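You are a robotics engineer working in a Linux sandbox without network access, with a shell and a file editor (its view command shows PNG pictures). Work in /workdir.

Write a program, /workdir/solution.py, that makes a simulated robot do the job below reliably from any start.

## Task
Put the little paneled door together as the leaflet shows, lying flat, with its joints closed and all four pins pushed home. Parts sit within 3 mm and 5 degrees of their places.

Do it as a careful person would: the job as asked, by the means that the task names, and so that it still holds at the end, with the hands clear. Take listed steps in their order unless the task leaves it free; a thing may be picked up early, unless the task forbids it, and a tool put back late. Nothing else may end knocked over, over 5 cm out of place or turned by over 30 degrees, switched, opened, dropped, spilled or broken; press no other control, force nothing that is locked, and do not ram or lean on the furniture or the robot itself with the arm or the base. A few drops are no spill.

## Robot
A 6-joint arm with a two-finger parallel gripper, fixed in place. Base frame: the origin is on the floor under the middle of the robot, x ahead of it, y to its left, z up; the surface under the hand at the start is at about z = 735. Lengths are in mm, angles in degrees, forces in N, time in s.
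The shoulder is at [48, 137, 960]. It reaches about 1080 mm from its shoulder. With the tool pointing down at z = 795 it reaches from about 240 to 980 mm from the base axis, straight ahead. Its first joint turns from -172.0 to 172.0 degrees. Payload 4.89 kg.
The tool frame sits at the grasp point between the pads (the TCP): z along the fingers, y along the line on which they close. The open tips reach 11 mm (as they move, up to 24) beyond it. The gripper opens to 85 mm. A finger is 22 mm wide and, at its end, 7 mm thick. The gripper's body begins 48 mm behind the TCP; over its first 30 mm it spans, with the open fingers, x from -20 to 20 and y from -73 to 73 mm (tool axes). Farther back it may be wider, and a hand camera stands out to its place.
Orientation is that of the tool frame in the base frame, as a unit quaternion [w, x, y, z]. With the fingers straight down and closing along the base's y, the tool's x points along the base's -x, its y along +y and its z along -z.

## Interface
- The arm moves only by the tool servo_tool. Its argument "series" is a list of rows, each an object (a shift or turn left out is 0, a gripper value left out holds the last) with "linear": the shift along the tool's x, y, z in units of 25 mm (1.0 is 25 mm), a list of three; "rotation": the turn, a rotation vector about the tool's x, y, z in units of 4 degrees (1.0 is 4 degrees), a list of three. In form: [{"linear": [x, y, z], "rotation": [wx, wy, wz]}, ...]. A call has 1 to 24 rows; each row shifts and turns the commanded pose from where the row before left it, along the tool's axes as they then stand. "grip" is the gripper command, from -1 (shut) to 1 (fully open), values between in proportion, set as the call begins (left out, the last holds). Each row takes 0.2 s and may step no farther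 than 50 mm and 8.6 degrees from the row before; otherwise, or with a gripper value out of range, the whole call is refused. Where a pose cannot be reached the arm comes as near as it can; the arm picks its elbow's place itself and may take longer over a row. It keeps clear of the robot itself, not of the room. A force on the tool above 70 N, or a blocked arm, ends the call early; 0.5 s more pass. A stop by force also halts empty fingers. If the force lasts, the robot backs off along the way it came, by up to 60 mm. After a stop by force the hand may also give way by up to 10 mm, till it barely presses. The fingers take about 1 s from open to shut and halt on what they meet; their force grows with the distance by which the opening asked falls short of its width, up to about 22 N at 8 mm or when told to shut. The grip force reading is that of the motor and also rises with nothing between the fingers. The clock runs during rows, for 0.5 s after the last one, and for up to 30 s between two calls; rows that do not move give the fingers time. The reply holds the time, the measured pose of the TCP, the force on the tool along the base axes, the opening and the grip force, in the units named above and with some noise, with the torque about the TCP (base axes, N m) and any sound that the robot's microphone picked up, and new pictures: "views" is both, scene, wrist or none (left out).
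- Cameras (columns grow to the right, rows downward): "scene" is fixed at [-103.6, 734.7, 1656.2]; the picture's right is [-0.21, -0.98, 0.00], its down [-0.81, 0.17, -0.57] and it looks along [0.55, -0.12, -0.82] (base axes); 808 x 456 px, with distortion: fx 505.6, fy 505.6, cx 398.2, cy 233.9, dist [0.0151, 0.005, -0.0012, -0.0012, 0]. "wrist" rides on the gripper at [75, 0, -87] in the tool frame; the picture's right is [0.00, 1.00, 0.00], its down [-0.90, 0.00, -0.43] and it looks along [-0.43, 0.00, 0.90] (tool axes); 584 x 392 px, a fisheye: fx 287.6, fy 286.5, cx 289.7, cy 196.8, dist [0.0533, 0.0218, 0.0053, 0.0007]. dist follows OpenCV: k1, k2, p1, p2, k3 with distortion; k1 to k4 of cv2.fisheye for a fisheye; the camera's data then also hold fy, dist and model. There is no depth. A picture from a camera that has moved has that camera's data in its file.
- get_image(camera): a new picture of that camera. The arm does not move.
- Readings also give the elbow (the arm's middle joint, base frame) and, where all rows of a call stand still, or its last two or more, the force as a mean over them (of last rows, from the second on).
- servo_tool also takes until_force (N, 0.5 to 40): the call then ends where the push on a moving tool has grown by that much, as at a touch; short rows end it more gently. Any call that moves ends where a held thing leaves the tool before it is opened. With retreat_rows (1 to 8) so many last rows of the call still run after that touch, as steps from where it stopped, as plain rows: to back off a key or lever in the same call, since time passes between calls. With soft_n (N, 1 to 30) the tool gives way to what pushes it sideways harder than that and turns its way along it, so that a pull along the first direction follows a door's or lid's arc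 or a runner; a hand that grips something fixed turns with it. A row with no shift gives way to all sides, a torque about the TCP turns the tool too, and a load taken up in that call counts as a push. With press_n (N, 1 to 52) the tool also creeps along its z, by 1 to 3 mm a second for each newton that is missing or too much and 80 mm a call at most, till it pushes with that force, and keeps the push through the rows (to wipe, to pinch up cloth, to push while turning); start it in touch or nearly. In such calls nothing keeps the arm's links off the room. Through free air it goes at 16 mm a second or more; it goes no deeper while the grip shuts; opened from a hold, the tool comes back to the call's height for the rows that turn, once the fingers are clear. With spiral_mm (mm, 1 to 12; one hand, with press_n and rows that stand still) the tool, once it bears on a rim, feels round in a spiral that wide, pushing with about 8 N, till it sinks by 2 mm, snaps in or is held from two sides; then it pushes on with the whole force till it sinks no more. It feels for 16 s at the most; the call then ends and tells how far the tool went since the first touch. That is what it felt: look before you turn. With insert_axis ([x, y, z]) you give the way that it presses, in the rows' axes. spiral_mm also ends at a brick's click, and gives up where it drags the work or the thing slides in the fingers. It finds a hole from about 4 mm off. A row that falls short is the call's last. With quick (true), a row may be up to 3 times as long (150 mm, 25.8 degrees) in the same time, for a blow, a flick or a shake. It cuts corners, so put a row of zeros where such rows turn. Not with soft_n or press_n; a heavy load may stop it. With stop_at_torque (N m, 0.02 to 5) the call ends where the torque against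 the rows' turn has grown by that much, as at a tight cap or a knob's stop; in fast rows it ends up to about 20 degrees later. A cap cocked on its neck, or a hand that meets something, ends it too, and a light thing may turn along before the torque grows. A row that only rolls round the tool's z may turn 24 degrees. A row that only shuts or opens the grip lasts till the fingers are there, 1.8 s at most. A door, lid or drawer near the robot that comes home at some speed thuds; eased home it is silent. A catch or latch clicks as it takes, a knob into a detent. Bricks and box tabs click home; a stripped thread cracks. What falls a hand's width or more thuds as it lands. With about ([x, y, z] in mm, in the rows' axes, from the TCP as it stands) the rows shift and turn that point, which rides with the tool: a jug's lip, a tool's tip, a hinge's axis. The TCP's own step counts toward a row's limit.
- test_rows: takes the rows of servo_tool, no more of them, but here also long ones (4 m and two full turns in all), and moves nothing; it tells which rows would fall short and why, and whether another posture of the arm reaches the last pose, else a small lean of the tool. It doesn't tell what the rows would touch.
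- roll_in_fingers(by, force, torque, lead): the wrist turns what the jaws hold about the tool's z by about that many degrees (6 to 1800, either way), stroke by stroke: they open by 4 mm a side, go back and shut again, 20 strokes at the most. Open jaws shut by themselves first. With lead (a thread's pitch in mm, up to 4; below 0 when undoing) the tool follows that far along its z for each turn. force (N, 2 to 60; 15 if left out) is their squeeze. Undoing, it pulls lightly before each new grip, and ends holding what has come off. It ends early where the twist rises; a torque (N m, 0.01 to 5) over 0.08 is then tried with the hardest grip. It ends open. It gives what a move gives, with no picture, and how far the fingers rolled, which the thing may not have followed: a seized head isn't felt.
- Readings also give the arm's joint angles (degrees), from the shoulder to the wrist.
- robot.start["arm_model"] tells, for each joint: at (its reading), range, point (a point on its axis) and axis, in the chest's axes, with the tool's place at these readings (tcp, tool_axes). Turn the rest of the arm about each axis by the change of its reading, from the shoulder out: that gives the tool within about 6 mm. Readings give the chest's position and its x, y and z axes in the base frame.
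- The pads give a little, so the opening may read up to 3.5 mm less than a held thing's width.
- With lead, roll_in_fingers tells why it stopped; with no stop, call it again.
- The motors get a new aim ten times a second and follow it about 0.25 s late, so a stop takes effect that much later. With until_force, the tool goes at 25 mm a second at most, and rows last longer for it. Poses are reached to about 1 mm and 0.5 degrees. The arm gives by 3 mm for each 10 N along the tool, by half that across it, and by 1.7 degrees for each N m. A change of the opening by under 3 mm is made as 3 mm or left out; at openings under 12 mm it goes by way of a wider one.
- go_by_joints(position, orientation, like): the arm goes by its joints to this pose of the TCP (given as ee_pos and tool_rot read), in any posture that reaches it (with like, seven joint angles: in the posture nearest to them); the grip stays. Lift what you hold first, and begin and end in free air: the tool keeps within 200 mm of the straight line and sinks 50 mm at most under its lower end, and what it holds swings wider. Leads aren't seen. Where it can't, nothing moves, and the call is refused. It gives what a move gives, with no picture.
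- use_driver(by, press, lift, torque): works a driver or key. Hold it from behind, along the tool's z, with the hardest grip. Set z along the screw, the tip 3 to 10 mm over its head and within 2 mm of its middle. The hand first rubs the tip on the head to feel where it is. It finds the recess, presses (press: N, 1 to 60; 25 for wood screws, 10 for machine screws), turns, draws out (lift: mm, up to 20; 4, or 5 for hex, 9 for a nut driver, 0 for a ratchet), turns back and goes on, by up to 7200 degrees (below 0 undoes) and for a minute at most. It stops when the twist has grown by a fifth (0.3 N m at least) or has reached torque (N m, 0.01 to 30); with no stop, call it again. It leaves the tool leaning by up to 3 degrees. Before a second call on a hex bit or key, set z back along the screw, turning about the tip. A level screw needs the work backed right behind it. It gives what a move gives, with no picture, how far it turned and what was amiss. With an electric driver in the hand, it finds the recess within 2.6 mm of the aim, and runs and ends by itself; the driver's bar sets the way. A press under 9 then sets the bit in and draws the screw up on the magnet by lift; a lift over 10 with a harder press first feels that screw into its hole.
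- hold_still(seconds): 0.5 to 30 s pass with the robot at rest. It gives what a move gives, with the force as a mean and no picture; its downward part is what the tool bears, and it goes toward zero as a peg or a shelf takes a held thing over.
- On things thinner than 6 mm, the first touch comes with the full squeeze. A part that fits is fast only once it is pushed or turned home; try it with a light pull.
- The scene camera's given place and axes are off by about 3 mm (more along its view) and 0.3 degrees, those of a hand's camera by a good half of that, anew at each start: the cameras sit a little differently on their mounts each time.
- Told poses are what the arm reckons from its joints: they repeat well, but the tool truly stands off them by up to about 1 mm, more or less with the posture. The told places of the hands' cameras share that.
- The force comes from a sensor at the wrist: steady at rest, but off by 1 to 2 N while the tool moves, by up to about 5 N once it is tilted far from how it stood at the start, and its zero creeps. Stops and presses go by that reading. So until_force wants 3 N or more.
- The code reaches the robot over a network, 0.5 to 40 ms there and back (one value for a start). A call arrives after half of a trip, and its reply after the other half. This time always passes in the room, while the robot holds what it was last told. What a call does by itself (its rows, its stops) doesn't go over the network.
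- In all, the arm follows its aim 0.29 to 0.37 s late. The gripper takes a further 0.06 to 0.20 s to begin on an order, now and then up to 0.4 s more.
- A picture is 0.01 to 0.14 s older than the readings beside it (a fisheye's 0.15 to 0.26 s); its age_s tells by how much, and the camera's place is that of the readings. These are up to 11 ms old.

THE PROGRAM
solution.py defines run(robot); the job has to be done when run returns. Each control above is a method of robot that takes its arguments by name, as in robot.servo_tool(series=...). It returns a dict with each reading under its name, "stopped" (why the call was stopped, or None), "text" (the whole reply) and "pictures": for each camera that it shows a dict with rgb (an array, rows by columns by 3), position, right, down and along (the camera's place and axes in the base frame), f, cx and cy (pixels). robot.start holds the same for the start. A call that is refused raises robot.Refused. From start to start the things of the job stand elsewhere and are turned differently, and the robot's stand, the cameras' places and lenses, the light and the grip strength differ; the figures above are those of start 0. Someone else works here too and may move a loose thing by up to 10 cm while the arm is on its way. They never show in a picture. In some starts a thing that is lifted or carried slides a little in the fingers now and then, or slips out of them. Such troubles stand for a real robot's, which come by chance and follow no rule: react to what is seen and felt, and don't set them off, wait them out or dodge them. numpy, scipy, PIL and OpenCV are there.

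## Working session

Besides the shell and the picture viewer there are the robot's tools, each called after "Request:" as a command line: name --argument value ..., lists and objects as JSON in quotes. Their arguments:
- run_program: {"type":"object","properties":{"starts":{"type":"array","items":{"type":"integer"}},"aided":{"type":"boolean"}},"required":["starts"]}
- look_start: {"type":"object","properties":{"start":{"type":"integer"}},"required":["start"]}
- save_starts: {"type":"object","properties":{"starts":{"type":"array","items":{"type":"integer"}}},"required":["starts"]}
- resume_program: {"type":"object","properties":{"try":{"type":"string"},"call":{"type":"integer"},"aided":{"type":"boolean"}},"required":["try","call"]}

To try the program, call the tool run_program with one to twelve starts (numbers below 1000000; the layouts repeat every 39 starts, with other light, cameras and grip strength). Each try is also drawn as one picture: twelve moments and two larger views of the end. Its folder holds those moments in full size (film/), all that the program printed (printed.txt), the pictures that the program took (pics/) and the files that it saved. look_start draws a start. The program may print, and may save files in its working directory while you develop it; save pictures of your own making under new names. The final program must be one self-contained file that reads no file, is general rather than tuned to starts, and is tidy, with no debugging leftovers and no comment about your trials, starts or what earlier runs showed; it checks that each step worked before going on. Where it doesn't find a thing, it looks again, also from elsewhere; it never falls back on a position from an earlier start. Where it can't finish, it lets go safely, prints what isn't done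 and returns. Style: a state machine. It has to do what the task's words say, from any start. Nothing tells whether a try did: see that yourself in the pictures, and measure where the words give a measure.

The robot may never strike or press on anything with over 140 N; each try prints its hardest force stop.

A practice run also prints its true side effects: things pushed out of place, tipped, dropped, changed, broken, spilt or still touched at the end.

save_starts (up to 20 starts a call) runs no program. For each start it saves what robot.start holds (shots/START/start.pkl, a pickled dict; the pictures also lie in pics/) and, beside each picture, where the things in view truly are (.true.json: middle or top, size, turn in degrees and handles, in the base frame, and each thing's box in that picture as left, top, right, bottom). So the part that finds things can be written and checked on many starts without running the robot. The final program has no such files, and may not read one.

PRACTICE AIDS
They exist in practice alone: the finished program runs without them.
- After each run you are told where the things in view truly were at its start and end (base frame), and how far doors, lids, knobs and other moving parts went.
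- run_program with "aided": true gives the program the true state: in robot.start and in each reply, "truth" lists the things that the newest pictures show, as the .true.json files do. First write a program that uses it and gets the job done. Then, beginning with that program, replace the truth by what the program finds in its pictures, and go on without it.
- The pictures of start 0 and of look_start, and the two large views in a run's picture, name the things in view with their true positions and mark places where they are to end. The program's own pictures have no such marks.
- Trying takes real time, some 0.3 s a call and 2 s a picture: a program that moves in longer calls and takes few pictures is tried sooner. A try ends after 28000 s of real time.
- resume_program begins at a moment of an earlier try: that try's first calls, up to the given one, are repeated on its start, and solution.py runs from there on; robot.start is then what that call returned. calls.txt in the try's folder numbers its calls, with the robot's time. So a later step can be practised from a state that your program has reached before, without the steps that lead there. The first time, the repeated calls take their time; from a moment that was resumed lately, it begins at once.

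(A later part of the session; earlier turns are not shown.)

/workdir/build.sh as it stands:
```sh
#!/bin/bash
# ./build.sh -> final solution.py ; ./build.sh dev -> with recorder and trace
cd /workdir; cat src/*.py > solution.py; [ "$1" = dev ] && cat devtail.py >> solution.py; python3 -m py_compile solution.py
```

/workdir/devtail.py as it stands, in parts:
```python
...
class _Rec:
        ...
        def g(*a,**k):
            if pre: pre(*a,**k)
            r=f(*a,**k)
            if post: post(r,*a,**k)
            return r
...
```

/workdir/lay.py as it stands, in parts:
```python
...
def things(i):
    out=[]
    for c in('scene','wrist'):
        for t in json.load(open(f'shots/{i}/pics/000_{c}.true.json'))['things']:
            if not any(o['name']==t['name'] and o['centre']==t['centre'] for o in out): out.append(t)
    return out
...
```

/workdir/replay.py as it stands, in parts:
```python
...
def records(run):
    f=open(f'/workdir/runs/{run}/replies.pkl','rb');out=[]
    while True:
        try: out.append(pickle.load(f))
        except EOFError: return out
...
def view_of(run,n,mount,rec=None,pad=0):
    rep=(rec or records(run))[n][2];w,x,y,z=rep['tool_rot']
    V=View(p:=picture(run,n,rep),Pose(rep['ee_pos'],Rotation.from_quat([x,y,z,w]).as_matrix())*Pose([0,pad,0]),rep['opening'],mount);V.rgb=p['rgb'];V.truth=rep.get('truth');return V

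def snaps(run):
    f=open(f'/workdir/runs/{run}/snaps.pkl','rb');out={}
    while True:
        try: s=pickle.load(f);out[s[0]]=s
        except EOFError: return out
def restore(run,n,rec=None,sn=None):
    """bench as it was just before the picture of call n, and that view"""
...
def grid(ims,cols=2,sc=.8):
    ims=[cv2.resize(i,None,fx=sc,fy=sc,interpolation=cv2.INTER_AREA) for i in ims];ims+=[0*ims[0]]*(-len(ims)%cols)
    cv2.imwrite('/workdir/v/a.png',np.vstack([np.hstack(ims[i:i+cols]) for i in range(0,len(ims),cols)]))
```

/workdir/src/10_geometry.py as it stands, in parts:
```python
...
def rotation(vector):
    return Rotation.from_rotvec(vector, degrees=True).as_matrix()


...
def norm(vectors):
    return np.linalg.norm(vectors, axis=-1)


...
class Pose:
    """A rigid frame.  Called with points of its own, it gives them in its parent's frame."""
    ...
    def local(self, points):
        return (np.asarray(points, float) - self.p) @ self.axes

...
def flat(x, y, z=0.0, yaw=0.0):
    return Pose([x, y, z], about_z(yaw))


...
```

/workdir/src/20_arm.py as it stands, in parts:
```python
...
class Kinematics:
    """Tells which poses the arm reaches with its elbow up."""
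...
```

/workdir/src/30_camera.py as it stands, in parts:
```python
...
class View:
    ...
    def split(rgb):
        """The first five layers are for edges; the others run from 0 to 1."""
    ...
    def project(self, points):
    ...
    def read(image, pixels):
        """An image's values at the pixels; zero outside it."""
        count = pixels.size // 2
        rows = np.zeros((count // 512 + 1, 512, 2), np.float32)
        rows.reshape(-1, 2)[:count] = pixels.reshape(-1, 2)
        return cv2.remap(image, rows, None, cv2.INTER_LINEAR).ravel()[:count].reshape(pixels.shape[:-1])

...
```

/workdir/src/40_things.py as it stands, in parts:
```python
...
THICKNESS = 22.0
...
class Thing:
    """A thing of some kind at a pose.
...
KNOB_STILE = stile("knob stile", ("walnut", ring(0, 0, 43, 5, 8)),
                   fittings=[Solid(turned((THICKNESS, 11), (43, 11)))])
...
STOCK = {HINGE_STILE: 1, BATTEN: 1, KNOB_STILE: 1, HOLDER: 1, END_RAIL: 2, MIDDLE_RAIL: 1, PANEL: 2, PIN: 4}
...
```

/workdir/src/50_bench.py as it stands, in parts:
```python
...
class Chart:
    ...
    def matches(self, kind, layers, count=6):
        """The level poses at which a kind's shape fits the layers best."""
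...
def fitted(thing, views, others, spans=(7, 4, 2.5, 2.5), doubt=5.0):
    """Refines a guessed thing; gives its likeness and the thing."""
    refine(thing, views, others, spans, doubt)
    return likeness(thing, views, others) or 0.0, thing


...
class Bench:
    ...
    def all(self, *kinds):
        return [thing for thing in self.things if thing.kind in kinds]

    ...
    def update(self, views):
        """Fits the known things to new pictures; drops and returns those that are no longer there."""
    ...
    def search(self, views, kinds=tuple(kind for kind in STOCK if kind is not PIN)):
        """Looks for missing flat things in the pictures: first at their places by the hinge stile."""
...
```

Request:
run_program --starts '[1,7,8,9,12,17]' --aided true

```text
start 1: the program ran to its end; ended at 553 s after 263 calls; force stops 0; side effects: none; picture: runs/017_start1/film.png
truly, at the start (base frame, mm): knob stile middle [377.0, 450.0, 756.0], turned 124.0 degrees; drilled end rail middle [407.0, 552.0, 746.0], turned 50.0 degrees; drilled end rail middle [753.0, 318.0, 746.0], turned 1.0 degrees; double-grooved rail middle [602.0, 390.0, 746.0], turned -178.0 degrees; raised panel middle [250.0, 765.0, 746.0], turned 72.0 degrees; raised panel middle [541.0, 219.0, 746.0], turned -11.0 degrees; walnut pin middle [307.0, 689.0, 751.0], turned 135.0 degrees; walnut pin middle [407.0, 834.0, 751.0], turned -43.0 degrees; walnut pin middle [176.0, 687.0, 751.0], turned 45.0 degrees; walnut pin middle [480.0, 445.0, 751.0], turned -87.0 degrees; pin holder middle [268.0, 604.0, 750.0], turned -51.0 degrees; hinge stile middle [578.0, 576.0, 746.0], turned -51.0 degrees
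truly, at the end (base frame, mm): knob stile middle [555.0, 556.0, 778.0], turned 96.0 degrees; drilled end rail middle [583.0, 466.0, 746.0], turned 128.0 degrees; double-grooved rail middle [528.0, 536.0, 746.0], turned 128.0 degrees; raised panel middle [595.0, 403.0, 746.0], turned 132.0 degrees; raised panel middle [298.0, 597.0, 776.0], turned -136.0 degrees; walnut pin middle [307.0, 689.0, 751.0], turned 135.0 degrees; walnut pin middle [407.0, 834.0, 751.0], turned -43.0 degrees; walnut pin middle [237.0, 607.0, 761.0], turned -19.0 degrees; turned spacer middle [688.0, 116.0, 755.0], turned -51.0 degrees; large drill bushing middle [772.0, 159.0, 757.0], turned -51.0 degrees; turned spacer middle [721.0, 51.0, 755.0], turned -51.0 degrees; medium drill bushing middle [794.0, 203.0, 757.0], turned -51.0 degrees; small drill bushing middle [799.0, 126.0, 757.0], turned -51.0 degrees; bushing holder middle [803.0, 157.0, 748.0], turned -51.0 degrees; small drill bushing middle [820.0, 170.0, 757.0], turned -51.0 degrees; medium drill bushing middle [846.0, 137.0, 757.0], turned -51.0 degrees
truly, parts that move: brown mailer right inner wall turns from 90 (shut) to 0 (open) degrees: -0 at the start, -0 to -0 on the way, -0 at the end; brown mailer right outer wall turns from 90 (shut) to 0 (open) degrees: -0 at the start, -0 to -0 on the way, -0 at the end; brown mailer right wall top turns from 90 (shut) to 0 (open) degrees: -0 at the start, -0 to -0 on the way, -0 at the end; brown mailer right front ear turns from 90 (shut) to 0 (open) degrees: -0 at the start, -0 to -0 on the way, -0 at the end; brown mailer right lid wing turns from 90 (shut) to 0 (open) degrees: 0 at the start, 0 to 0 on the way, 0 at the end; brown mailer right back ear turns from 90 (shut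) to 0 (open) degrees: 0 at the start, 0 to 0 on the way, 0 at the end

start 7: the program ran to its end; ended at 351 s after 174 calls; force stops 0; side effects: none; picture: runs/017_start7/film.png
truly, at the start (base frame, mm): knob stile middle [455.0, 510.0, 756.0], turned -140.0 degrees; drilled end rail middle [461.0, 692.0, 746.0], turned -45.0 degrees; drilled end rail middle [784.0, 320.0, 746.0], turned -113.0 degrees; double-grooved rail middle [569.0, 434.0, 746.0], turned -101.0 degrees; raised panel middle [363.0, 750.0, 746.0], turned 28.0 degrees; raised panel middle [675.0, 252.0, 746.0], turned -140.0 degrees; walnut pin middle [467.0, 762.0, 751.0], turned 133.0 degrees; walnut pin middle [406.0, 558.0, 751.0], turned 114.0 degrees; walnut pin middle [463.0, 331.0, 751.0], turned -27.0 degrees; walnut pin middle [284.0, 566.0, 751.0], turned -39.0 degrees; pin holder middle [339.0, 604.0, 750.0], turned -51.0 degrees
truly, at the end (base frame, mm): knob stile middle [836.0, 347.0, 756.0], turned -171.0 degrees; drilled end rail middle [655.0, 465.0, 746.0], turned 129.0 degrees; double-grooved rail middle [598.0, 536.0, 746.0], turned -51.0 degrees; raised panel middle [362.0, 749.0, 746.0], turned 28.0 degrees; raised panel middle [675.0, 252.0, 746.0], turned -140.0 degrees; walnut pin middle [467.0, 762.0, 751.0], turned 133.0 degrees; walnut pin middle [463.0, 331.0, 751.0], turned -27.0 degrees; turned spacer middle [759.0, 116.0, 755.0], turned -51.0 degrees; large drill bushing middle [843.0, 159.0, 757.0], turned -51.0 degrees; turned spacer middle [792.0, 51.0, 755.0], turned -51.0 degrees; medium drill bushing middle [864.0, 203.0, 757.0], turned -51.0 degrees; small drill bushing middle [869.0, 126.0, 757.0], turned -51.0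 degrees; bushing holder middle [873.0, 157.0, 748.0], turned -51.0 degrees; small drill bushing middle [891.0, 170.0, 757.0], turned -51.0 degrees; medium drill bushing middle [917.0, 137.0, 757.0], turned -51.0 degrees; guide bar middle [911.0, -116.0, 745.0], turned -52.0 degrees
truly, parts that move: brown mailer right inner wall turns from 90 (shut) to 0 (open) degrees: -0 at the start, -0 to -0 on the way, -0 at the end; brown mailer right outer wall turns from 90 (shut) to 0 (open) degrees: -0 at the start, -0 to -0 on the way, -0 at the end; brown mailer right front ear turns from 90 (shut) to 0 (open) degrees: -0 at the start, -0 to -0 on the way, -0 at the end; brown mailer right wall top turns from 90 (shut) to 0 (open) degrees: -0 at the start, -0 to -0 on the way, -0 at the end; brown mailer right lid wing turns from 90 (shut) to 0 (open) degrees: 0 at the start, 0 to 0 on the way, 0 at the end

start 8: the program crashed; ended at 306 s after 139 calls; force stops 0; side effects: none; picture: runs/017_start8/film.png
truly, at the start (base frame, mm): knob stile middle [492.0, 506.0, 756.0], turned -128.0 degrees; drilled end rail middle [334.0, 843.0, 746.0], turned 59.0 degrees; drilled end rail middle [614.0, 311.0, 746.0], turned -51.0 degrees; double-grooved rail middle [636.0, 470.0, 746.0], turned -57.0 degrees; raised panel middle [385.0, 684.0, 746.0], turned -72.0 degrees; raised panel middle [509.0, 375.0, 746.0], turned -24.0 degrees; walnut pin middle [291.0, 630.0, 751.0], turned 44.0 degrees; walnut pin middle [388.0, 964.0, 751.0], turned -71.0 degrees; walnut pin middle [238.0, 786.0, 751.0], turned -151.0 degrees; walnut pin middle [198.0, 615.0, 751.0], turned -77.0 degrees; turned spacer middle [652.0, 222.0, 755.0], turned -51.0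 degrees; turned spacer middle [686.0, 157.0, 755.0], turned -51.0 degrees; large drill bushing middle [737.0, 265.0, 757.0], turned -51.0 degrees; small drill bushing middle [763.0, 233.0, 757.0], turned -51.0 degrees; medium drill bushing middle [758.0, 309.0, 757.0], turned -51.0 degrees; bushing holder middle [767.0, 263.0, 748.0], turned -51.0 degrees
truly, at the end (base frame, mm): knob stile middle [697.0, 451.0, 762.0], turned 57.0 degrees; drilled end rail middle [334.0, 843.0, 746.0], turned 59.0 degrees; drilled end rail middle [254.0, 708.0, 776.0], turned -60.0 degrees; double-grooved rail middle [634.0, 470.0, 746.0], turned -55.0 degrees; raised panel middle [385.0, 684.0, 746.0], turned -72.0 degrees; raised panel middle [509.0, 375.0, 746.0], turned -23.0 degrees; walnut pin middle [291.0, 630.0, 751.0], turned 44.0 degrees; walnut pin middle [388.0, 964.0, 751.0], turned -71.0 degrees; walnut pin middle [238.0, 786.0, 751.0], turned -151.0 degrees; walnut pin middle [198.0, 615.0, 751.0], turned -77.0 degrees; turned spacer middle [652.0, 222.0, 755.0], turned -51.0 degrees; large drill bushing middle [737.0, 265.0, 757.0], turned -51.0 degrees; turned spacer middle [686.0, 157.0, 755.0], turned -51.0 degrees; medium drill bushing middle [758.0, 309.0, 757.0], turned -51.0 degrees; small drill bushing middle [763.0, 233.0, 757.0], turned -51.0 degrees; bushing holder middle [767.0, 263.0, 748.0], turned -51.0 degrees
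truly, parts that move: brown mailer right inner wall turns from 90 (shut) to 0 (open) degrees: -0 at the start, -0 to -0 on the way, -0 at the end; brown mailer right wall top turns from 90 (shut) to 0 (open) degrees: -0 at the start, -0 to -0 on the way, -0 at the end; brown mailer right outer wall turns from 90 (shut) to 0 (open) degrees: -0 at the start, -0 to -0 on the way, -0 at the end
Traceback (most recent call last):
  File "solution.py", line 2090, in run
    a=pool[rng.integers(len(pool))];b=under[rng.integers(len(under))]
                                            ~~~~~~~~~~~~^^^^^^^^^^^^
  File "numpy/random/_generator.pyx", line 677, in numpy.random._generator.Generator.integers
  File "numpy/random/_bounded_integers.pyx", line 1334, in numpy.random._bounded_integers._rand_int64
ValueError: high <= 0

start 9: the program ran to its end; ended at 366 s after 178 calls; force stops 0; side effects: none; picture: runs/017_start9/film.png
truly, at the start (base frame, mm): knob stile middle [370.0, 510.0, 756.0], turned 123.0 degrees; drilled end rail middle [490.0, 843.0, 746.0], turned -46.0 degrees; drilled end rail middle [745.0, 416.0, 746.0], turned -45.0 degrees; double-grooved rail middle [567.0, 547.0, 746.0], turned -143.0 degrees; raised panel middle [315.0, 863.0, 746.0], turned 41.0 degrees; raised panel middle [563.0, 400.0, 746.0], turned -65.0 degrees; walnut pin middle [187.0, 699.0, 751.0], turned 160.0 degrees; walnut pin middle [391.0, 391.0, 751.0], turned 56.0 degrees; walnut pin middle [444.0, 602.0, 751.0], turned -176.0 degrees; walnut pin middle [523.0, 778.0, 751.0], turned -70.0 degrees; pin holder middle [268.0, 675.0, 750.0], turned -51.0 degrees; hinge stile middle [578.0, 646.0, 746.0], turned -51.0 degrees
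truly, at the end (base frame, mm): knob stile middle [370.0, 510.0, 756.0], turned 123.0 degrees; drilled end rail middle [471.0, 677.0, 746.0], turned -51.0 degrees; drilled end rail middle [584.0, 536.0, 746.0], turned 129.0 degrees; double-grooved rail middle [527.0, 607.0, 746.0], turned -51.0 degrees; raised panel middle [209.0, 643.0, 766.0], turned -48.0 degrees; raised panel middle [430.0, 488.0, 761.0], turned -173.0 degrees; walnut pin middle [187.0, 699.0, 751.0], turned 160.0 degrees; walnut pin middle [391.0, 391.0, 751.0], turned 56.0 degrees; walnut pin middle [523.0, 778.0, 751.0], turned -70.0 degrees; turned spacer middle [688.0, 187.0, 755.0], turned -51.0 degrees; large drill bushing middle [772.0, 230.0, 757.0], turned -51.0 degrees; turned spacer middle [721.0, 121.0, 755.0], turned -51.0 degrees; medium drill bushing middle [794.0, 274.0, 757.0], turned -51.0 degrees; small drill bushing middle [799.0, 197.0, 757.0], turned -51.0 degrees; bushing holder middle [803.0, 227.0, 748.0], turned -51.0 degrees; small drill bushing middle [820.0, 241.0, 757.0], turned -51.0 degrees
truly, parts that move: brown mailer right inner wall turns from 90 (shut) to 0 (open) degrees: -0 at the start, -0 to -0 on the way, -0 at the end; brown mailer right wall top turns from 90 (shut) to 0 (open) degrees: -0 at the start, -0 to -0 on the way, -0 at the end; brown mailer right outer wall turns from 90 (shut) to 0 (open) degrees: -0 at the start, -0 to -0 on the way, -0 at the end; brown mailer right lid wing turns from 90 (shut) to 0 (open) degrees: 0 at the start, 0 to 0 on the way, 0 at the end

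start 12: the program ran to its end; ended at 271 s after 136 calls; force stops 0; side effects: door knob stile on the floor; picture: runs/017_start12/film.png
truly, at the start (base frame, mm): knob stile middle [467.0, 603.0, 756.0], turned 83.0 degrees; drilled end rail middle [424.0, 799.0, 746.0], turned -33.0 degrees; drilled end rail middle [697.0, 558.0, 746.0], turned 137.0 degrees; double-grooved rail middle [724.0, 396.0, 746.0], turned 127.0 degrees; raised panel middle [394.0, 964.0, 746.0], turned 138.0 degrees; raised panel middle [559.0, 423.0, 746.0], turned 177.0 degrees; walnut pin middle [418.0, 416.0, 751.0], turned 59.0 degrees; walnut pin middle [372.0, 858.0, 751.0], turned -35.0 degrees; walnut pin middle [226.0, 798.0, 751.0], turned -124.0 degrees; walnut pin middle [313.0, 964.0, 751.0], turned 33.0 degrees; pin holder middle [268.0, 745.0, 750.0], turned -51.0 degrees
truly, at the end (base frame, mm): knob stile middle [20.0, 284.0, 53.0], turned -71.0 degrees; drilled end rail middle [585.0, 605.0, 746.0], turned 128.0 degrees; double-grooved rail middle [529.0, 675.0, 746.0], turned 128.0 degrees; raised panel middle [394.0, 964.0, 746.0], turned 138.0 degrees; raised panel middle [559.0, 423.0, 746.0], turned 177.0 degrees; walnut pin middle [418.0, 416.0, 752.0], turned 59.0 degrees; walnut pin middle [313.0, 964.0, 751.0], turned 33.0 degrees; turned spacer middle [688.0, 258.0, 755.0], turned -51.0 degrees; large drill bushing middle [772.0, 301.0, 757.0], turned -51.0 degrees; turned spacer middle [721.0, 192.0, 755.0], turned -51.0 degrees; medium drill bushing middle [794.0, 345.0, 757.0], turned -51.0 degrees; small drill bushing middle [799.0, 268.0, 757.0], turned -51.0 degrees; bushing holder middle [803.0, 298.0, 748.0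], turned -51.0 degrees; small drill bushing middle [820.0, 312.0, 757.0], turned -52.0 degrees; medium drill bushing middle [846.0, 279.0, 757.0], turned -51.0 degrees; guide bar middle [841.0, 25.0, 745.0], turned -53.0 degrees
truly, parts that move: brown mailer right inner wall turns from 90 (shut) to 0 (open) degrees: -0 at the start, -0 to -0 on the way, -0 at the end; brown mailer right wall top turns from 90 (shut) to 0 (open) degrees: -0 at the start, -0 to -0 on the way, -0 at the end; brown mailer right outer wall turns from 90 (shut) to 0 (open) degrees: -0 at the start, -0 to -0 on the way, -0 at the end

start 17: the program ran to its end; ended at 369 s after 171 calls; force stops 0; side effects: none; picture: runs/017_start17/film.png
truly, at the start (base frame, mm): knob stile middle [444.0, 608.0, 756.0], turned 135.0 degrees; drilled end rail middle [353.0, 779.0, 746.0], turned -59.0 degrees; drilled end rail middle [641.0, 476.0, 746.0], turned 66.0 degrees; double-grooved rail middle [297.0, 593.0, 746.0], turned -21.0 degrees; raised panel middle [330.0, 928.0, 746.0], turned -31.0 degrees; raised panel middle [397.0, 516.0, 746.0], turned 137.0 degrees; walnut pin middle [255.0, 872.0, 751.0], turned 26.0 degrees; walnut pin middle [120.0, 764.0, 751.0], turned 9.0 degrees; walnut pin middle [516.0, 479.0, 751.0], turned -99.0 degrees; walnut pin middle [224.0, 836.0, 751.0], turned 113.0 degrees; turned spacer middle [653.0, 222.0, 755.0], turned -51.0 degrees; large drill bushing middle [737.0, 265.0, 757.0], turned -51.0 degrees; turned spacer middle [686.0, 157.0, 755.0], turned -51.0 degrees; medium drill bushing middle [758.0, 309.0, 757.0], turned -51.0 degrees; small drill bushing middle [763.0, 232.0, 757.0], turned -51.0 degrees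; bushing holder middle [767.0, 263.0, 748.0], turned -51.0 degrees
truly, at the end (base frame, mm): knob stile middle [444.0, 608.0, 756.0], turned 135.0 degrees; drilled end rail middle [355.0, 451.0, 758.0], turned 148.0 degrees; drilled end rail middle [648.0, 449.0, 746.0], turned 116.0 degrees; double-grooved rail middle [297.0, 593.0, 746.0], turned -21.0 degrees; raised panel middle [392.0, 994.0, 746.0], turned -32.0 degrees; raised panel middle [397.0, 517.0, 746.0], turned 137.0 degrees; walnut pin middle [255.0, 872.0, 751.0], turned 26.0 degrees; walnut pin middle [120.0, 764.0, 751.0], turned 9.0 degrees; walnut pin middle [516.0, 479.0, 751.0], turned -99.0 degrees; walnut pin middle [298.0, 656.0, 742.0], turned 138.0 degrees; turned spacer middle [653.0, 222.0, 755.0], turned -51.0 degrees; large drill bushing middle [737.0, 265.0, 757.0], turned -51.0 degrees; turned spacer middle [686.0, 157.0, 755.0], turned -51.0 degrees; medium drill bushing middle [758.0, 309.0, 757.0], turned -51.0 degrees; small drill bushing middle [763.0, 232.0, 757.0], turned -51.0 degrees; bushing holder middle [767.0, 263.0, 748.0], turned -51.0 degrees
truly, parts that move: brown mailer right inner wall turns from 90 (shut) to 0 (open) degrees: -0 at the start, -0 to -0 on the way, -0 at the end; brown mailer right wall top turns from 90 (shut) to 0 (open) degrees: -0 at the start, -0 to -0 on the way, -0 at the end; brown mailer right outer wall turns from 90 (shut) to 0 (open) degrees: -0 at the start, -0 to -0 on the way, -0 at the end
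```

```bash
cd /workdir; export OMP_NUM_THREADS=1 OPENBLAS_NUM_THREADS=1; ./build.sh dev; cat > dcase.py <<'E'
exec(open('replay.py').read())
TN={'knob stile':'knob stile','end rail':'drilled end rail','middle rail':'double-grooved rail','panel':'raised panel','pin':'walnut pin'}
def cases():
    out=[]
    for f in sorted(glob.glob('runs/017_*/drops.pkl')):
        for d in pickle.load(open(f,'rb')): out.append((f.split('/')[1],*d))
    return out
def load(c):
    run,n0,n1,a,b,p=c;rec=records(run);sn=snaps(run);ns=[n for n in sn if n0<n<=n1]
    B,_=restore(run,ns[0],rec,sn);Vs=[view_of(run,n,B.mount,rec,sn[n][2]) for n in ns]
    T=[x for V in Vs for x in V.truth or [] if x['name']==TN[a] and 'tilt' in x]
    known=[t for t in B.things if t.kind.name==a]
    T=[x for x in T if all(norm(np.array(x['centre'][:2])-t.pose.p[:2])>8 for t in known)]
    return B,Vs,min(T,key=lambda x:norm(np.array(x['centre'][:2])-p[:2]),default=None),Kinematics(rec[0])
E
cat > d1.py <<'E'
exec(open('dcase.py').read())
ims=[]
for i,c in enumerate(cases()):
    B,Vs,t,_=load(c);print(i,c[0],c[3],'on',c[4],t and (np.round(B.home.local(t['centre'])),t['tilt']))
    p=np.array(t['centre']) if t else c[5]
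    def q(V):
        px=V.project(p[None]+[[0,0,0],[60,0,0],[0,60,0],[-60,0,0],[0,-60,0]]);return V.read(V.clear,px).mean()*500-norm(V.frame.p-p)
    V=max(Vs,key=q);x,y=V.project(p[None])[0];r=int(105*V.focal[0]/norm(V.frame.p-p))
    im=cv2.getRectSubPix(V.rgb[...,::-1].copy(),(2*r,2*r),(float(x),float(y)));im=cv2.resize(im,(300,300),interpolation=cv2.INTER_CUBIC)[::-1,::-1].copy()
    cv2.putText(im,str(i),(5,20),0,.7,(0,0,255),2);ims.append(im)
grid(ims,5,1)
E
python3 d1.py
```

```text
0 017_start1 panel on pin holder (array([-186., -207.,   41.]), 0)
1 017_start1 panel on end rail (array([133., -96.,  25.]), 22)
2 017_start1 knob stile on hinge stile (array([ -0., -31.,  43.]), 0)
3 017_start1 pin on middle rail (array([-38., -50.,   7.]), 90)
4 017_start12 knob stile on panel (array([  -9., -705., -682.]), 82)
5 017_start17 panel on middle rail (array([-338.,   75.,   11.]), 0)
6 017_start17 end rail on knob stile (array([248., -63.,  11.]), 0)
7 017_start17 end rail on panel (array([  64., -291.,   23.]), 17)
8 017_start17 pin on pin holder (array([-132., -209.,    7.]), 83)
9 017_start7 knob stile on panel (array([295.,   3.,  21.]), 0)
10 017_start7 panel on end rail (array([-315., -116.,   11.]), 0)
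11 017_start8 panel on panel (array([ 220., -216.,   11.]), 0)
12 017_start8 end rail on pin holder (array([-199., -208.,   41.]), 0)
13 017_start8 knob stile on middle rail (array([278., -21.,  27.]), 22)
14 017_start9 panel on pin holder (array([-228., -293.,   31.]), 31)
15 017_start9 panel on knob stile (array([  31., -216.,   26.]), 25)
```

View /workdir/v/a.png

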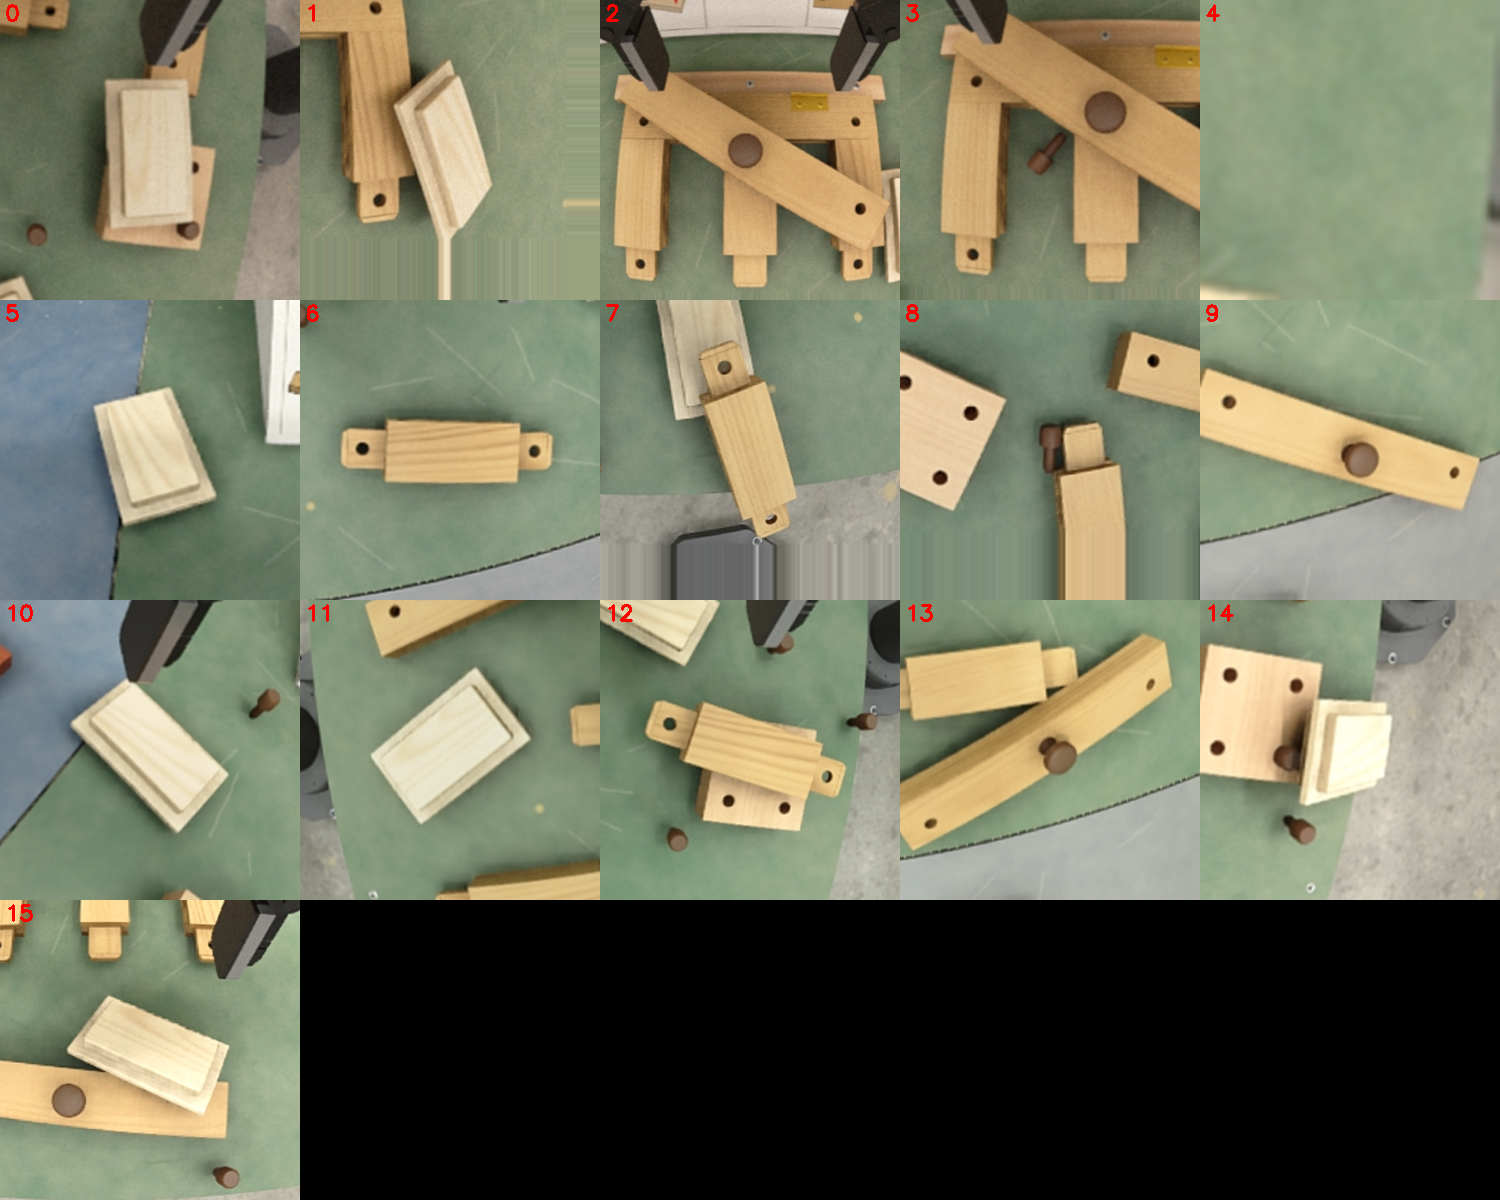

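```bash
cd /workdir; export OMP_NUM_THREADS=1 OPENBLAS_NUM_THREADS=1; cat > d2.py <<'E'
exec(open('dcase.py').read())
PERCHED=[0,1,2,3,4,5]
def perched(self,kind,views):
    names=list({name for name,_ in kind.marks});out=[]
    for height,rests in ((30,[(22,(s*a,s*b,0)) for s in (20,-20) for a,b in ((1,0),(0,0.7))]),(46,[(35,(0,0,0))])):
        layers=self.chart.layers(views,names,height,self.things)
        for pose in self.chart.matches(kind,layers,3):
            for z,turn in rests:
                guess=pose*Pose([0,0,z],rotation(turn))*flat(0,0,-THICKNESS/2)
                out.append(fitted(Thing(kind,guess,PERCHED),views,self.things,(12,9,6,4,2.5,2.5),12.0))
    return sorted(out,key=lambda q:-q[0])
C=cases()
for i in [int(a) for a in sys.argv[1:]]:
    c=C[i];B,Vs,t,_=load(c);Vs=Vs[:7];kind={k.name:k for k in STOCK}[c[3]]
    gone=B.update(Vs);low=[(x.kind.name,round(float(x.likeness),2)) for x in B.things+gone if x.likeness is not None and x.likeness<.85]
    off=flat(0,0,10 if kind is KNOB_STILE else 0)
    d=lambda s,x:f"{s:.2f}/t{x.pose.tilt:.0f}/e{norm(x.pose([0,0,21.5 if kind is KNOB_STILE else 11])-t['centre']):.0f}"
    n=len(B.things);B.search(Vs,[kind]);lev=[d(x.likeness,x) for x in B.things[n:]];B.things=B.things[:n]
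    t0=time.time();P=perched(B,kind,Vs)
    print(i,c[3],'on',c[4],'tilt',t['tilt'],'gone',[g.kind.name for g in gone],low,'level',lev,'perched',[d(*p) for p in P[:4]],'%.0fs'%(time.time()-t0),flush=True)
E
python3 d2.py 0 1 2 7 5 & python3 d2.py 12 13 14 15 9; wait
```

```text
0 panel on pin holder tilt 0 gone [] [('pin holder', 0.42), ('pin', 0.84)] level [] perched ['0.61/t31/e369', '0.61/t32/e374', '0.57/t37/e375', '0.56/t8/e377'] 2s
12 end rail on pin holder tilt 0 gone [] [('pin holder', 0.59)] level [] perched ['0.35/t17/e284', '0.27/t5/e660', '0.26/t9/e295', '0.23/t14/e661'] 3s
1 panel on end rail tilt 22 gone [] [('pin holder', 0.42), ('end rail', 0.79)] level [] perched ['0.93/t25/e2', '0.87/t24/e2', '0.86/t22/e1', '0.81/t22/e1'] 3s
13 knob stile on middle rail tilt 22 gone [] [('pin holder', 0.58)] level [] perched ['0.88/t21/e2', '0.87/t20/e2', '0.83/t21/e2', '0.83/t21/e2'] 4s
2 knob stile on hinge stile tilt 0 gone [] [('hinge stile', 0.67), ('pin holder', 0.47), ('end rail', 0.73), ('middle rail', 0.8)] level [] perched ['0.27/t7/e439', '0.26/t13/e440', '0.21/t13/e455', '0.14/t5/e431'] 3s
14 panel on pin holder tilt 31 gone [] [('pin', 0.71), ('pin', 0.76)] level ['0.66/t0/e432'] perched ['0.69/t3/e413', '0.69/t2/e427', '0.68/t3/e427', '0.67/t3/e417'] 2s
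15 panel on knob stile tilt 25 gone [] [('knob stile', 0.7), ('pin', 0.72), ('pin', 0.74)] level ['0.67/t0/e389'] perched ['0.99/t22/e2', '0.98/t24/e2', '0.98/t24/e2', '0.98/t24/e2'] 2s
7 end rail on panel tilt 17 gone [] [] level ['1.00/t0/e294'] perched ['1.00/t1/e294', '1.00/t1/e294', '1.00/t1/e294', '1.00/t1/e294'] 3s
5 panel on middle rail tilt 0 gone [] [] level ['0.83/t0/e1'] perched ['0.93/t3/e2', '0.92/t3/e2', '0.92/t3/e2', '0.91/t4/e3'] 2s
9 knob stile on panel tilt 0 gone [] [] level ['1.00/t0/e1'] perched ['0.38/t2/e23', '0.00/t2/e2', '0.00/t2/e2', '0.00/t2/e2'] 4s
```

```bash
cd /workdir; wc -l src/*.py; cat build.sh; cat src/00* src/10* src/20*
```

```text
  164 src/10_geometry.py
  185 src/20_arm.py
  160 src/30_camera.py
  293 src/40_things.py
   51 src/45_door.py
  331 src/50_bench.py
  306 src/60_planner.py
  240 src/70_hands.py
  273 src/80_job.py
 2003 total
#!/bin/bash
# ./build.sh -> final solution.py ; ./build.sh dev -> with recorder and trace
cd /workdir; cat src/*.py > solution.py; [ "$1" = dev ] && cat devtail.py >> solution.py; python3 -m py_compile solution.py
"""Puts the paneled door together in the order of its leaflet.

Lengths are in mm, angles in degrees, forces in N.  The door's frame sits under the middle of
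the hinge stile: x along the stile, y towards the batten behind it, z up from the bench.
"""
import contextlib
import enum
import functools
import itertools

import cv2
import numpy as np
from scipy.spatial import ConvexHull
from scipy.spatial.transform import Rotation


class Setback(Exception):
    """A step did not go as meant; the state machine looks again and tries anew."""


# ----------------------------------------------------------------------------------------------
# Geometry
# ----------------------------------------------------------------------------------------------

UP = np.array([0.0, 0.0, 1.0])


def rotation(vector):
    return Rotation.from_rotvec(vector, degrees=True).as_matrix()


def rotation_vector(matrix):
    return Rotation.from_matrix(matrix).as_rotvec(degrees=True)


def about_z(angle):
    c, s = np.cos(np.radians(angle)), np.sin(np.radians(angle))
    return np.array([[c, -s, 0.0], [s, c, 0.0], [0.0, 0.0, 1.0]])


def heading(vector):
    return np.degrees(np.arctan2(vector[1], vector[0]))


def wrap(angle, period=360.0):
    return (angle + period / 2) % period - period / 2


def norm(vectors):
    return np.linalg.norm(vectors, axis=-1)


def unit(vectors):
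    return vectors / (norm(vectors)[..., None] + 1e-12)


class Pose:
    """A rigid frame.  Called with points of its own, it gives them in its parent's frame."""

    def __init__(self, p, axes=None):
        self.p = np.array(p, float)
        self.axes = np.eye(3) if axes is None else axes

    def __call__(self, points):
        return np.asarray(points, float) @ self.axes.T + self.p

    def __mul__(self, other):
        return Pose(self(other.p), self.axes @ other.axes)

    def local(self, points):
        return (np.asarray(points, float) - self.p) @ self.axes

    def inverse(self):
        return Pose(-self.p @ self.axes, self.axes.T)

    def nudged(self, step):
        """Shifted by step[:3] and turned by step[3:], both along its own axes."""
        return self * Pose(step[:3], rotation(step[3:]))

    @property
    def yaw(self):
        return heading(self.axes[:, 0])

    @property
    def tilt(self):
        return np.degrees(np.arccos(np.clip(self.axes[2, 2], -1.0, 1.0)))


def flat(x, y, z=0.0, yaw=0.0):
    return Pose([x, y, z], about_z(yaw))


class Hand(Pose):
    """A pose of the tool with its closing line level.

    With no lean the fingers point down and the camera looks out towards yaw; a positive lean
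    swings the fingertips out that way too.
    """

    def __init__(self, p, yaw, lean=0.0):
        c, s = np.cos(np.radians(lean)), np.sin(np.radians(lean))
        super().__init__(p, about_z(yaw) @ np.array([[-c, 0.0, s], [0.0, 1.0, 0.0], [-s, 0.0, -c]]))
        self.turn, self.lean = yaw, lean

    def shifted(self, by):
        return Hand(self.p + by, self.turn, self.lean)

    def backed(self, distance):
        return self.shifted(-distance * self.axes[:, 2])

    def placing(self, point, target):
        """The same attitude, with a point of the tool's frame at the target."""
        return self.shifted(target - self(point))

    def at_height(self, z):
        return Hand([self.p[0], self.p[1], z], self.turn, self.lean)

    def carried(self, source, target):
        """Where the hand is once the thing it holds has gone from one level pose to another."""
        turn = target.yaw - source.yaw
        return Hand(target.p + about_z(turn) @ (self.p - source.p), self.turn + turn, self.lean)


def box(x, y, z):
    """The corners of a box; each argument is a range, or a half width about zero."""
    spans = [s if isinstance(s, tuple) else (-s, s) for s in (x, y, z)]
    return np.array(list(itertools.product(*spans)), float)


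def ring(x, y, z, radius, count=20):
    angles = np.linspace(0, 2 * np.pi, count, endpoint=False)
    return np.stack([x + radius * np.cos(angles), y + radius * np.sin(angles), np.full(count, z)], 1)


def turned(*profile):
    """Points round a turned body on the z axis, from (height, radius) pairs."""
    return np.vstack([ring(0, 0, z, radius) for z, radius in profile])


def lattice(x, y, z, pitch):
    """Points that fill a box, given as for box()."""
    spans = [s if isinstance(s, tuple) else (-s, s) for s in (x, y, z)]
    ticks = [np.linspace(a, b, int(np.ceil(abs(b - a) / pitch)) + 1) for a, b in spans]
    return np.stack(np.meshgrid(*ticks, indexing="ij"), -1).reshape(-1, 3)


class Solid:
    """A convex body, as its corner points and as the planes that bound it."""

    def __init__(self, *points):
        self.points = np.vstack(points)
        planes = np.unique(ConvexHull(self.points).equations.round(5), axis=0)
        self.normals, self.offsets = planes[:, :3], planes[:, 3]

    def distance(self, points):
        """How far the points are outside it, at least; below zero inside."""
        return (points @ self.normals.T + self.offsets).max(-1)

    def entry(self, eye, points):
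        """Where the lines from eye through the points enter it (1 is at the point), or infinity."""
        rate = (points - eye) @ self.normals.T
        at = -(self.normals @ eye + self.offsets) / np.where(abs(rate) < 1e-9, 1e-9, rate)
        first = np.where(rate < 0, at, -np.inf).max(-1)
        return np.where(first < np.where(rate >= 0, at, np.inf).min(-1), first, np.inf)


# ----------------------------------------------------------------------------------------------
# The arm
# ----------------------------------------------------------------------------------------------

FULL_OPENING = 85.0
CAMERA_PLACE = np.array([75.0, 0.0, -87.0])


def tip_reach(opening):
    """How far the fingertips stand out beyond the TCP."""
    return np.interp(opening, [0, 14, 25, 40, 55, 70, 85], [24.0, 24.1, 23.9, 22.3, 19.8, 16.0, 10.5])


def grip_command(opening):
    return float(np.clip(2 * opening / FULL_OPENING - 1, -1, 1))


def line(start, goal, pace):
    """Evenly spaced hands from start to goal, at most pace (mm) and 7 degrees apart."""
    turn, lean = goal.turn - start.turn, goal.lean - start.lean
    count = int(np.ceil(max(norm(goal.p - start.p) / pace, np.hypot(turn, lean) / 7.0, 1.0)))
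    return [Hand(start.p + f * (goal.p - start.p), start.turn + f * turn, start.lean + f * lean)
            for f in np.arange(1, count + 1) / count]


class Kinematics:
    """Tells which poses the arm reaches with its elbow up."""

    STRETCH = 0.988
    ROLL_LIMIT = 166.0

    def __init__(self, start):
        model = start["arm_model"]
        points, axes = np.array(model["point"], float), np.array(model["axis"], float)
        side = axes[1]

        def link(a, b):
            return norm(np.cross(points[b] - points[a], side))

        self.base = points[0] + start["chest position"]
        self.length = link(1, 3) + link(3, 4)
        self.offset = (points[5] - points[0]) @ side
        self.wrist = abs((points[6] - points[5]) @ axes[5])
        self.tool = abs((np.array(model["tcp"]) - points[5]) @ axes[6])

    def bearing(self, p):
        """The heading of the arm's plane when it reaches for p."""
        d = np.asarray(p)[:2] - self.base[:2]
        return heading(d) - np.degrees(np.arcsin(min(1.0, self.offset / norm(d))))

    def wrist_points(self, hand):
        """The wrist's two joints and the forearm's end, from the tool inwards."""
        along = hand.axes[:, 2]
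        outer = hand.p - self.tool * along
        side = about_z(self.bearing(outer))[:, 1]
        inner = outer - self.wrist * unit(np.cross(along, side))
        return np.array([outer, inner, inner - self.offset * side])

    def solve(self, hand):
        """How far the arm is stretched (1 is straight) and the roll of its last joint."""
        outer, inner, forearm = self.wrist_points(hand)
        x, y, _ = (outer - inner) @ hand.axes
        return norm(forearm - self.base) / self.length, np.degrees(np.arctan2(y, -x))

    def reaches(self, hand):
        stretch, roll = self.solve(hand)
        return 0.2 < stretch < self.STRETCH and abs(roll) < self.ROLL_LIMIT

    def unwound(self, hand):
        """The same pose, with the yaw counted the way that the last joint can turn to it."""
        bearing = self.bearing(hand.p - self.tool * hand.axes[:, 2])
        middle = bearing - self.solve(hand)[1]
        return Hand(hand.p, middle + wrap(hand.turn - middle), hand.lean)


class Arm:
    """Moves the tool.  Rows count from the commanded pose, which is tracked by a Kalman filter."""

    MAX_ROWS = 24
    REST = {"linear": [0.0, 0.0, 0.0]}
    SCATTER = np.diag([0.4, 0.4, 0.4, 0.15, 0.15, 0.15]) ** 2

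    def __init__(self, robot):
        self.robot = robot
        self.kinematics = Kinematics(robot.start)
        self.pads = Pose([0, 0, 0])
        self.read(robot.start)
        self.command = self.pose
        self.doubt = 4 * self.SCATTER
        self.aim = self.hand

    def read(self, reply):
        w, x, y, z = reply["tool_rot"]
        self.reply = reply
        self.pose = Pose(reply["ee_pos"], Rotation.from_quat([x, y, z, w]).as_matrix()) * self.pads
        self.opening = reply["opening"]
        self.force = np.array(reply["wrist_force"], float)

    def centre_on_pads(self, offset):
        """From now on poses are those of the true middle between the pads, offset along the tool's y."""
        self.pads = Pose([0, offset, 0])
        self.command = self.command * self.pads
        self.aim = self.aim.shifted(offset * self.aim.axes[:, 1])
        self.read(self.reply)

    @property
    def hand(self):
        """The measured pose as a Hand."""
        axes = self.pose.axes
        yaw = heading(axes[:, 1]) - 90
        lean = np.degrees(np.arctan2(axes[:, 2] @ about_z(yaw)[:, 0], -axes[2, 2]))
        return self.kinematics.unwound(Hand(self.pose.p, yaw, lean))

    def move(self, *goals, pace=35.0, guard=None, opening=None):
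        """Goes through the goals in straight lines.  Returns False if it was stopped on the way."""
        path, last = [], self.aim
        for goal in goals:
            goal = self.kinematics.unwound(goal)
            path += line(last, goal, pace) + [goal] * (len(goals) > 1)
            last = goal
        options = {} if guard is None else {"until_force": guard}
        if opening is not None:
            options["grip"] = grip_command(opening)
        return all(self.send(path[i:i + self.MAX_ROWS], options)
                   for i in range(0, len(path), self.MAX_ROWS))

    def send(self, path, options):
        rows, last = [], self.command
        for pose in path:
            step = self.pads * last.inverse() * pose * self.pads.inverse()
            rows.append({"linear": (step.p / 25).tolist(),
                         "rotation": (rotation_vector(step.axes) / 4).tolist()})
            last = pose
        start = self.command
        self.read(self.robot.servo_tool(series=rows, **options))
        stopped = bool(self.reply["stopped"])
        self.aim = path[-1]
        if stopped:
            self.aim = self.stopping_place(path)
        self.track(start, stopped)
        return not stopped

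    def stopping_place(self, path):
        """The commanded pose after a stop: on the path, as far along as the tool got."""
        nearest = min(path, key=lambda pose: norm(pose.p - self.pose.p)
                      + norm(rotation_vector(pose.axes.T @ self.pose.axes)))
        way = unit(path[-1].p - self.command.p)
        aim = nearest.shifted(way * ((self.pose.p - nearest.p) @ way))
        strayed = norm(aim.p - self.pose.p) > 2 or norm(rotation_vector(aim.axes.T @ self.pose.axes)) > 1
        return self.hand if strayed else aim

    def track(self, start, stopped):
        carry = np.eye(6)
        carry[:3, 3:] = np.radians(np.cross(self.aim.p - start.p, np.eye(3)))
        self.doubt = carry @ self.doubt @ carry.T + self.SCATTER * (1.0 if stopped else 0.01)
        miss = np.r_[self.pose.p - self.aim.p, rotation_vector(self.pose.axes @ self.aim.axes.T)]
        if norm(miss[:3]) > 3:
            self.doubt = self.doubt + 100 * self.SCATTER
        gain = self.doubt @ np.linalg.inv(self.doubt + self.SCATTER)
        drift = gain @ miss
        self.doubt = (np.eye(6) - gain) @ self.doubt
        self.command = Pose(self.aim.p + drift[:3], rotation(drift[3:]) @ self.aim.axes)

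    def settle(self, goal):
        """Goes to a pose in free air and trims what the joints' stiction leaves."""
        self.move(goal)
        for _ in range(2):
            miss = goal.p - self.pose.p
            if norm(miss[:2]) < 0.45:
                break
            self.move(self.aim.shifted(0.7 * miss))

    def grip(self, opening):
        """Works the fingers with the arm at rest."""
        self.read(self.robot.servo_tool(series=[self.REST], grip=grip_command(opening)))

    def holds(self, width):
        return width - 4.5 < self.opening < width + 2.5 and self.reply["gripper_force"] > 8

    def picture(self):
        """A wrist picture taken at rest."""
        self.read(self.robot.servo_tool(series=[self.REST], views="wrist"))
        return self.reply["pictures"]["wrist"]cat: 'src/00*': No such file or directory
```

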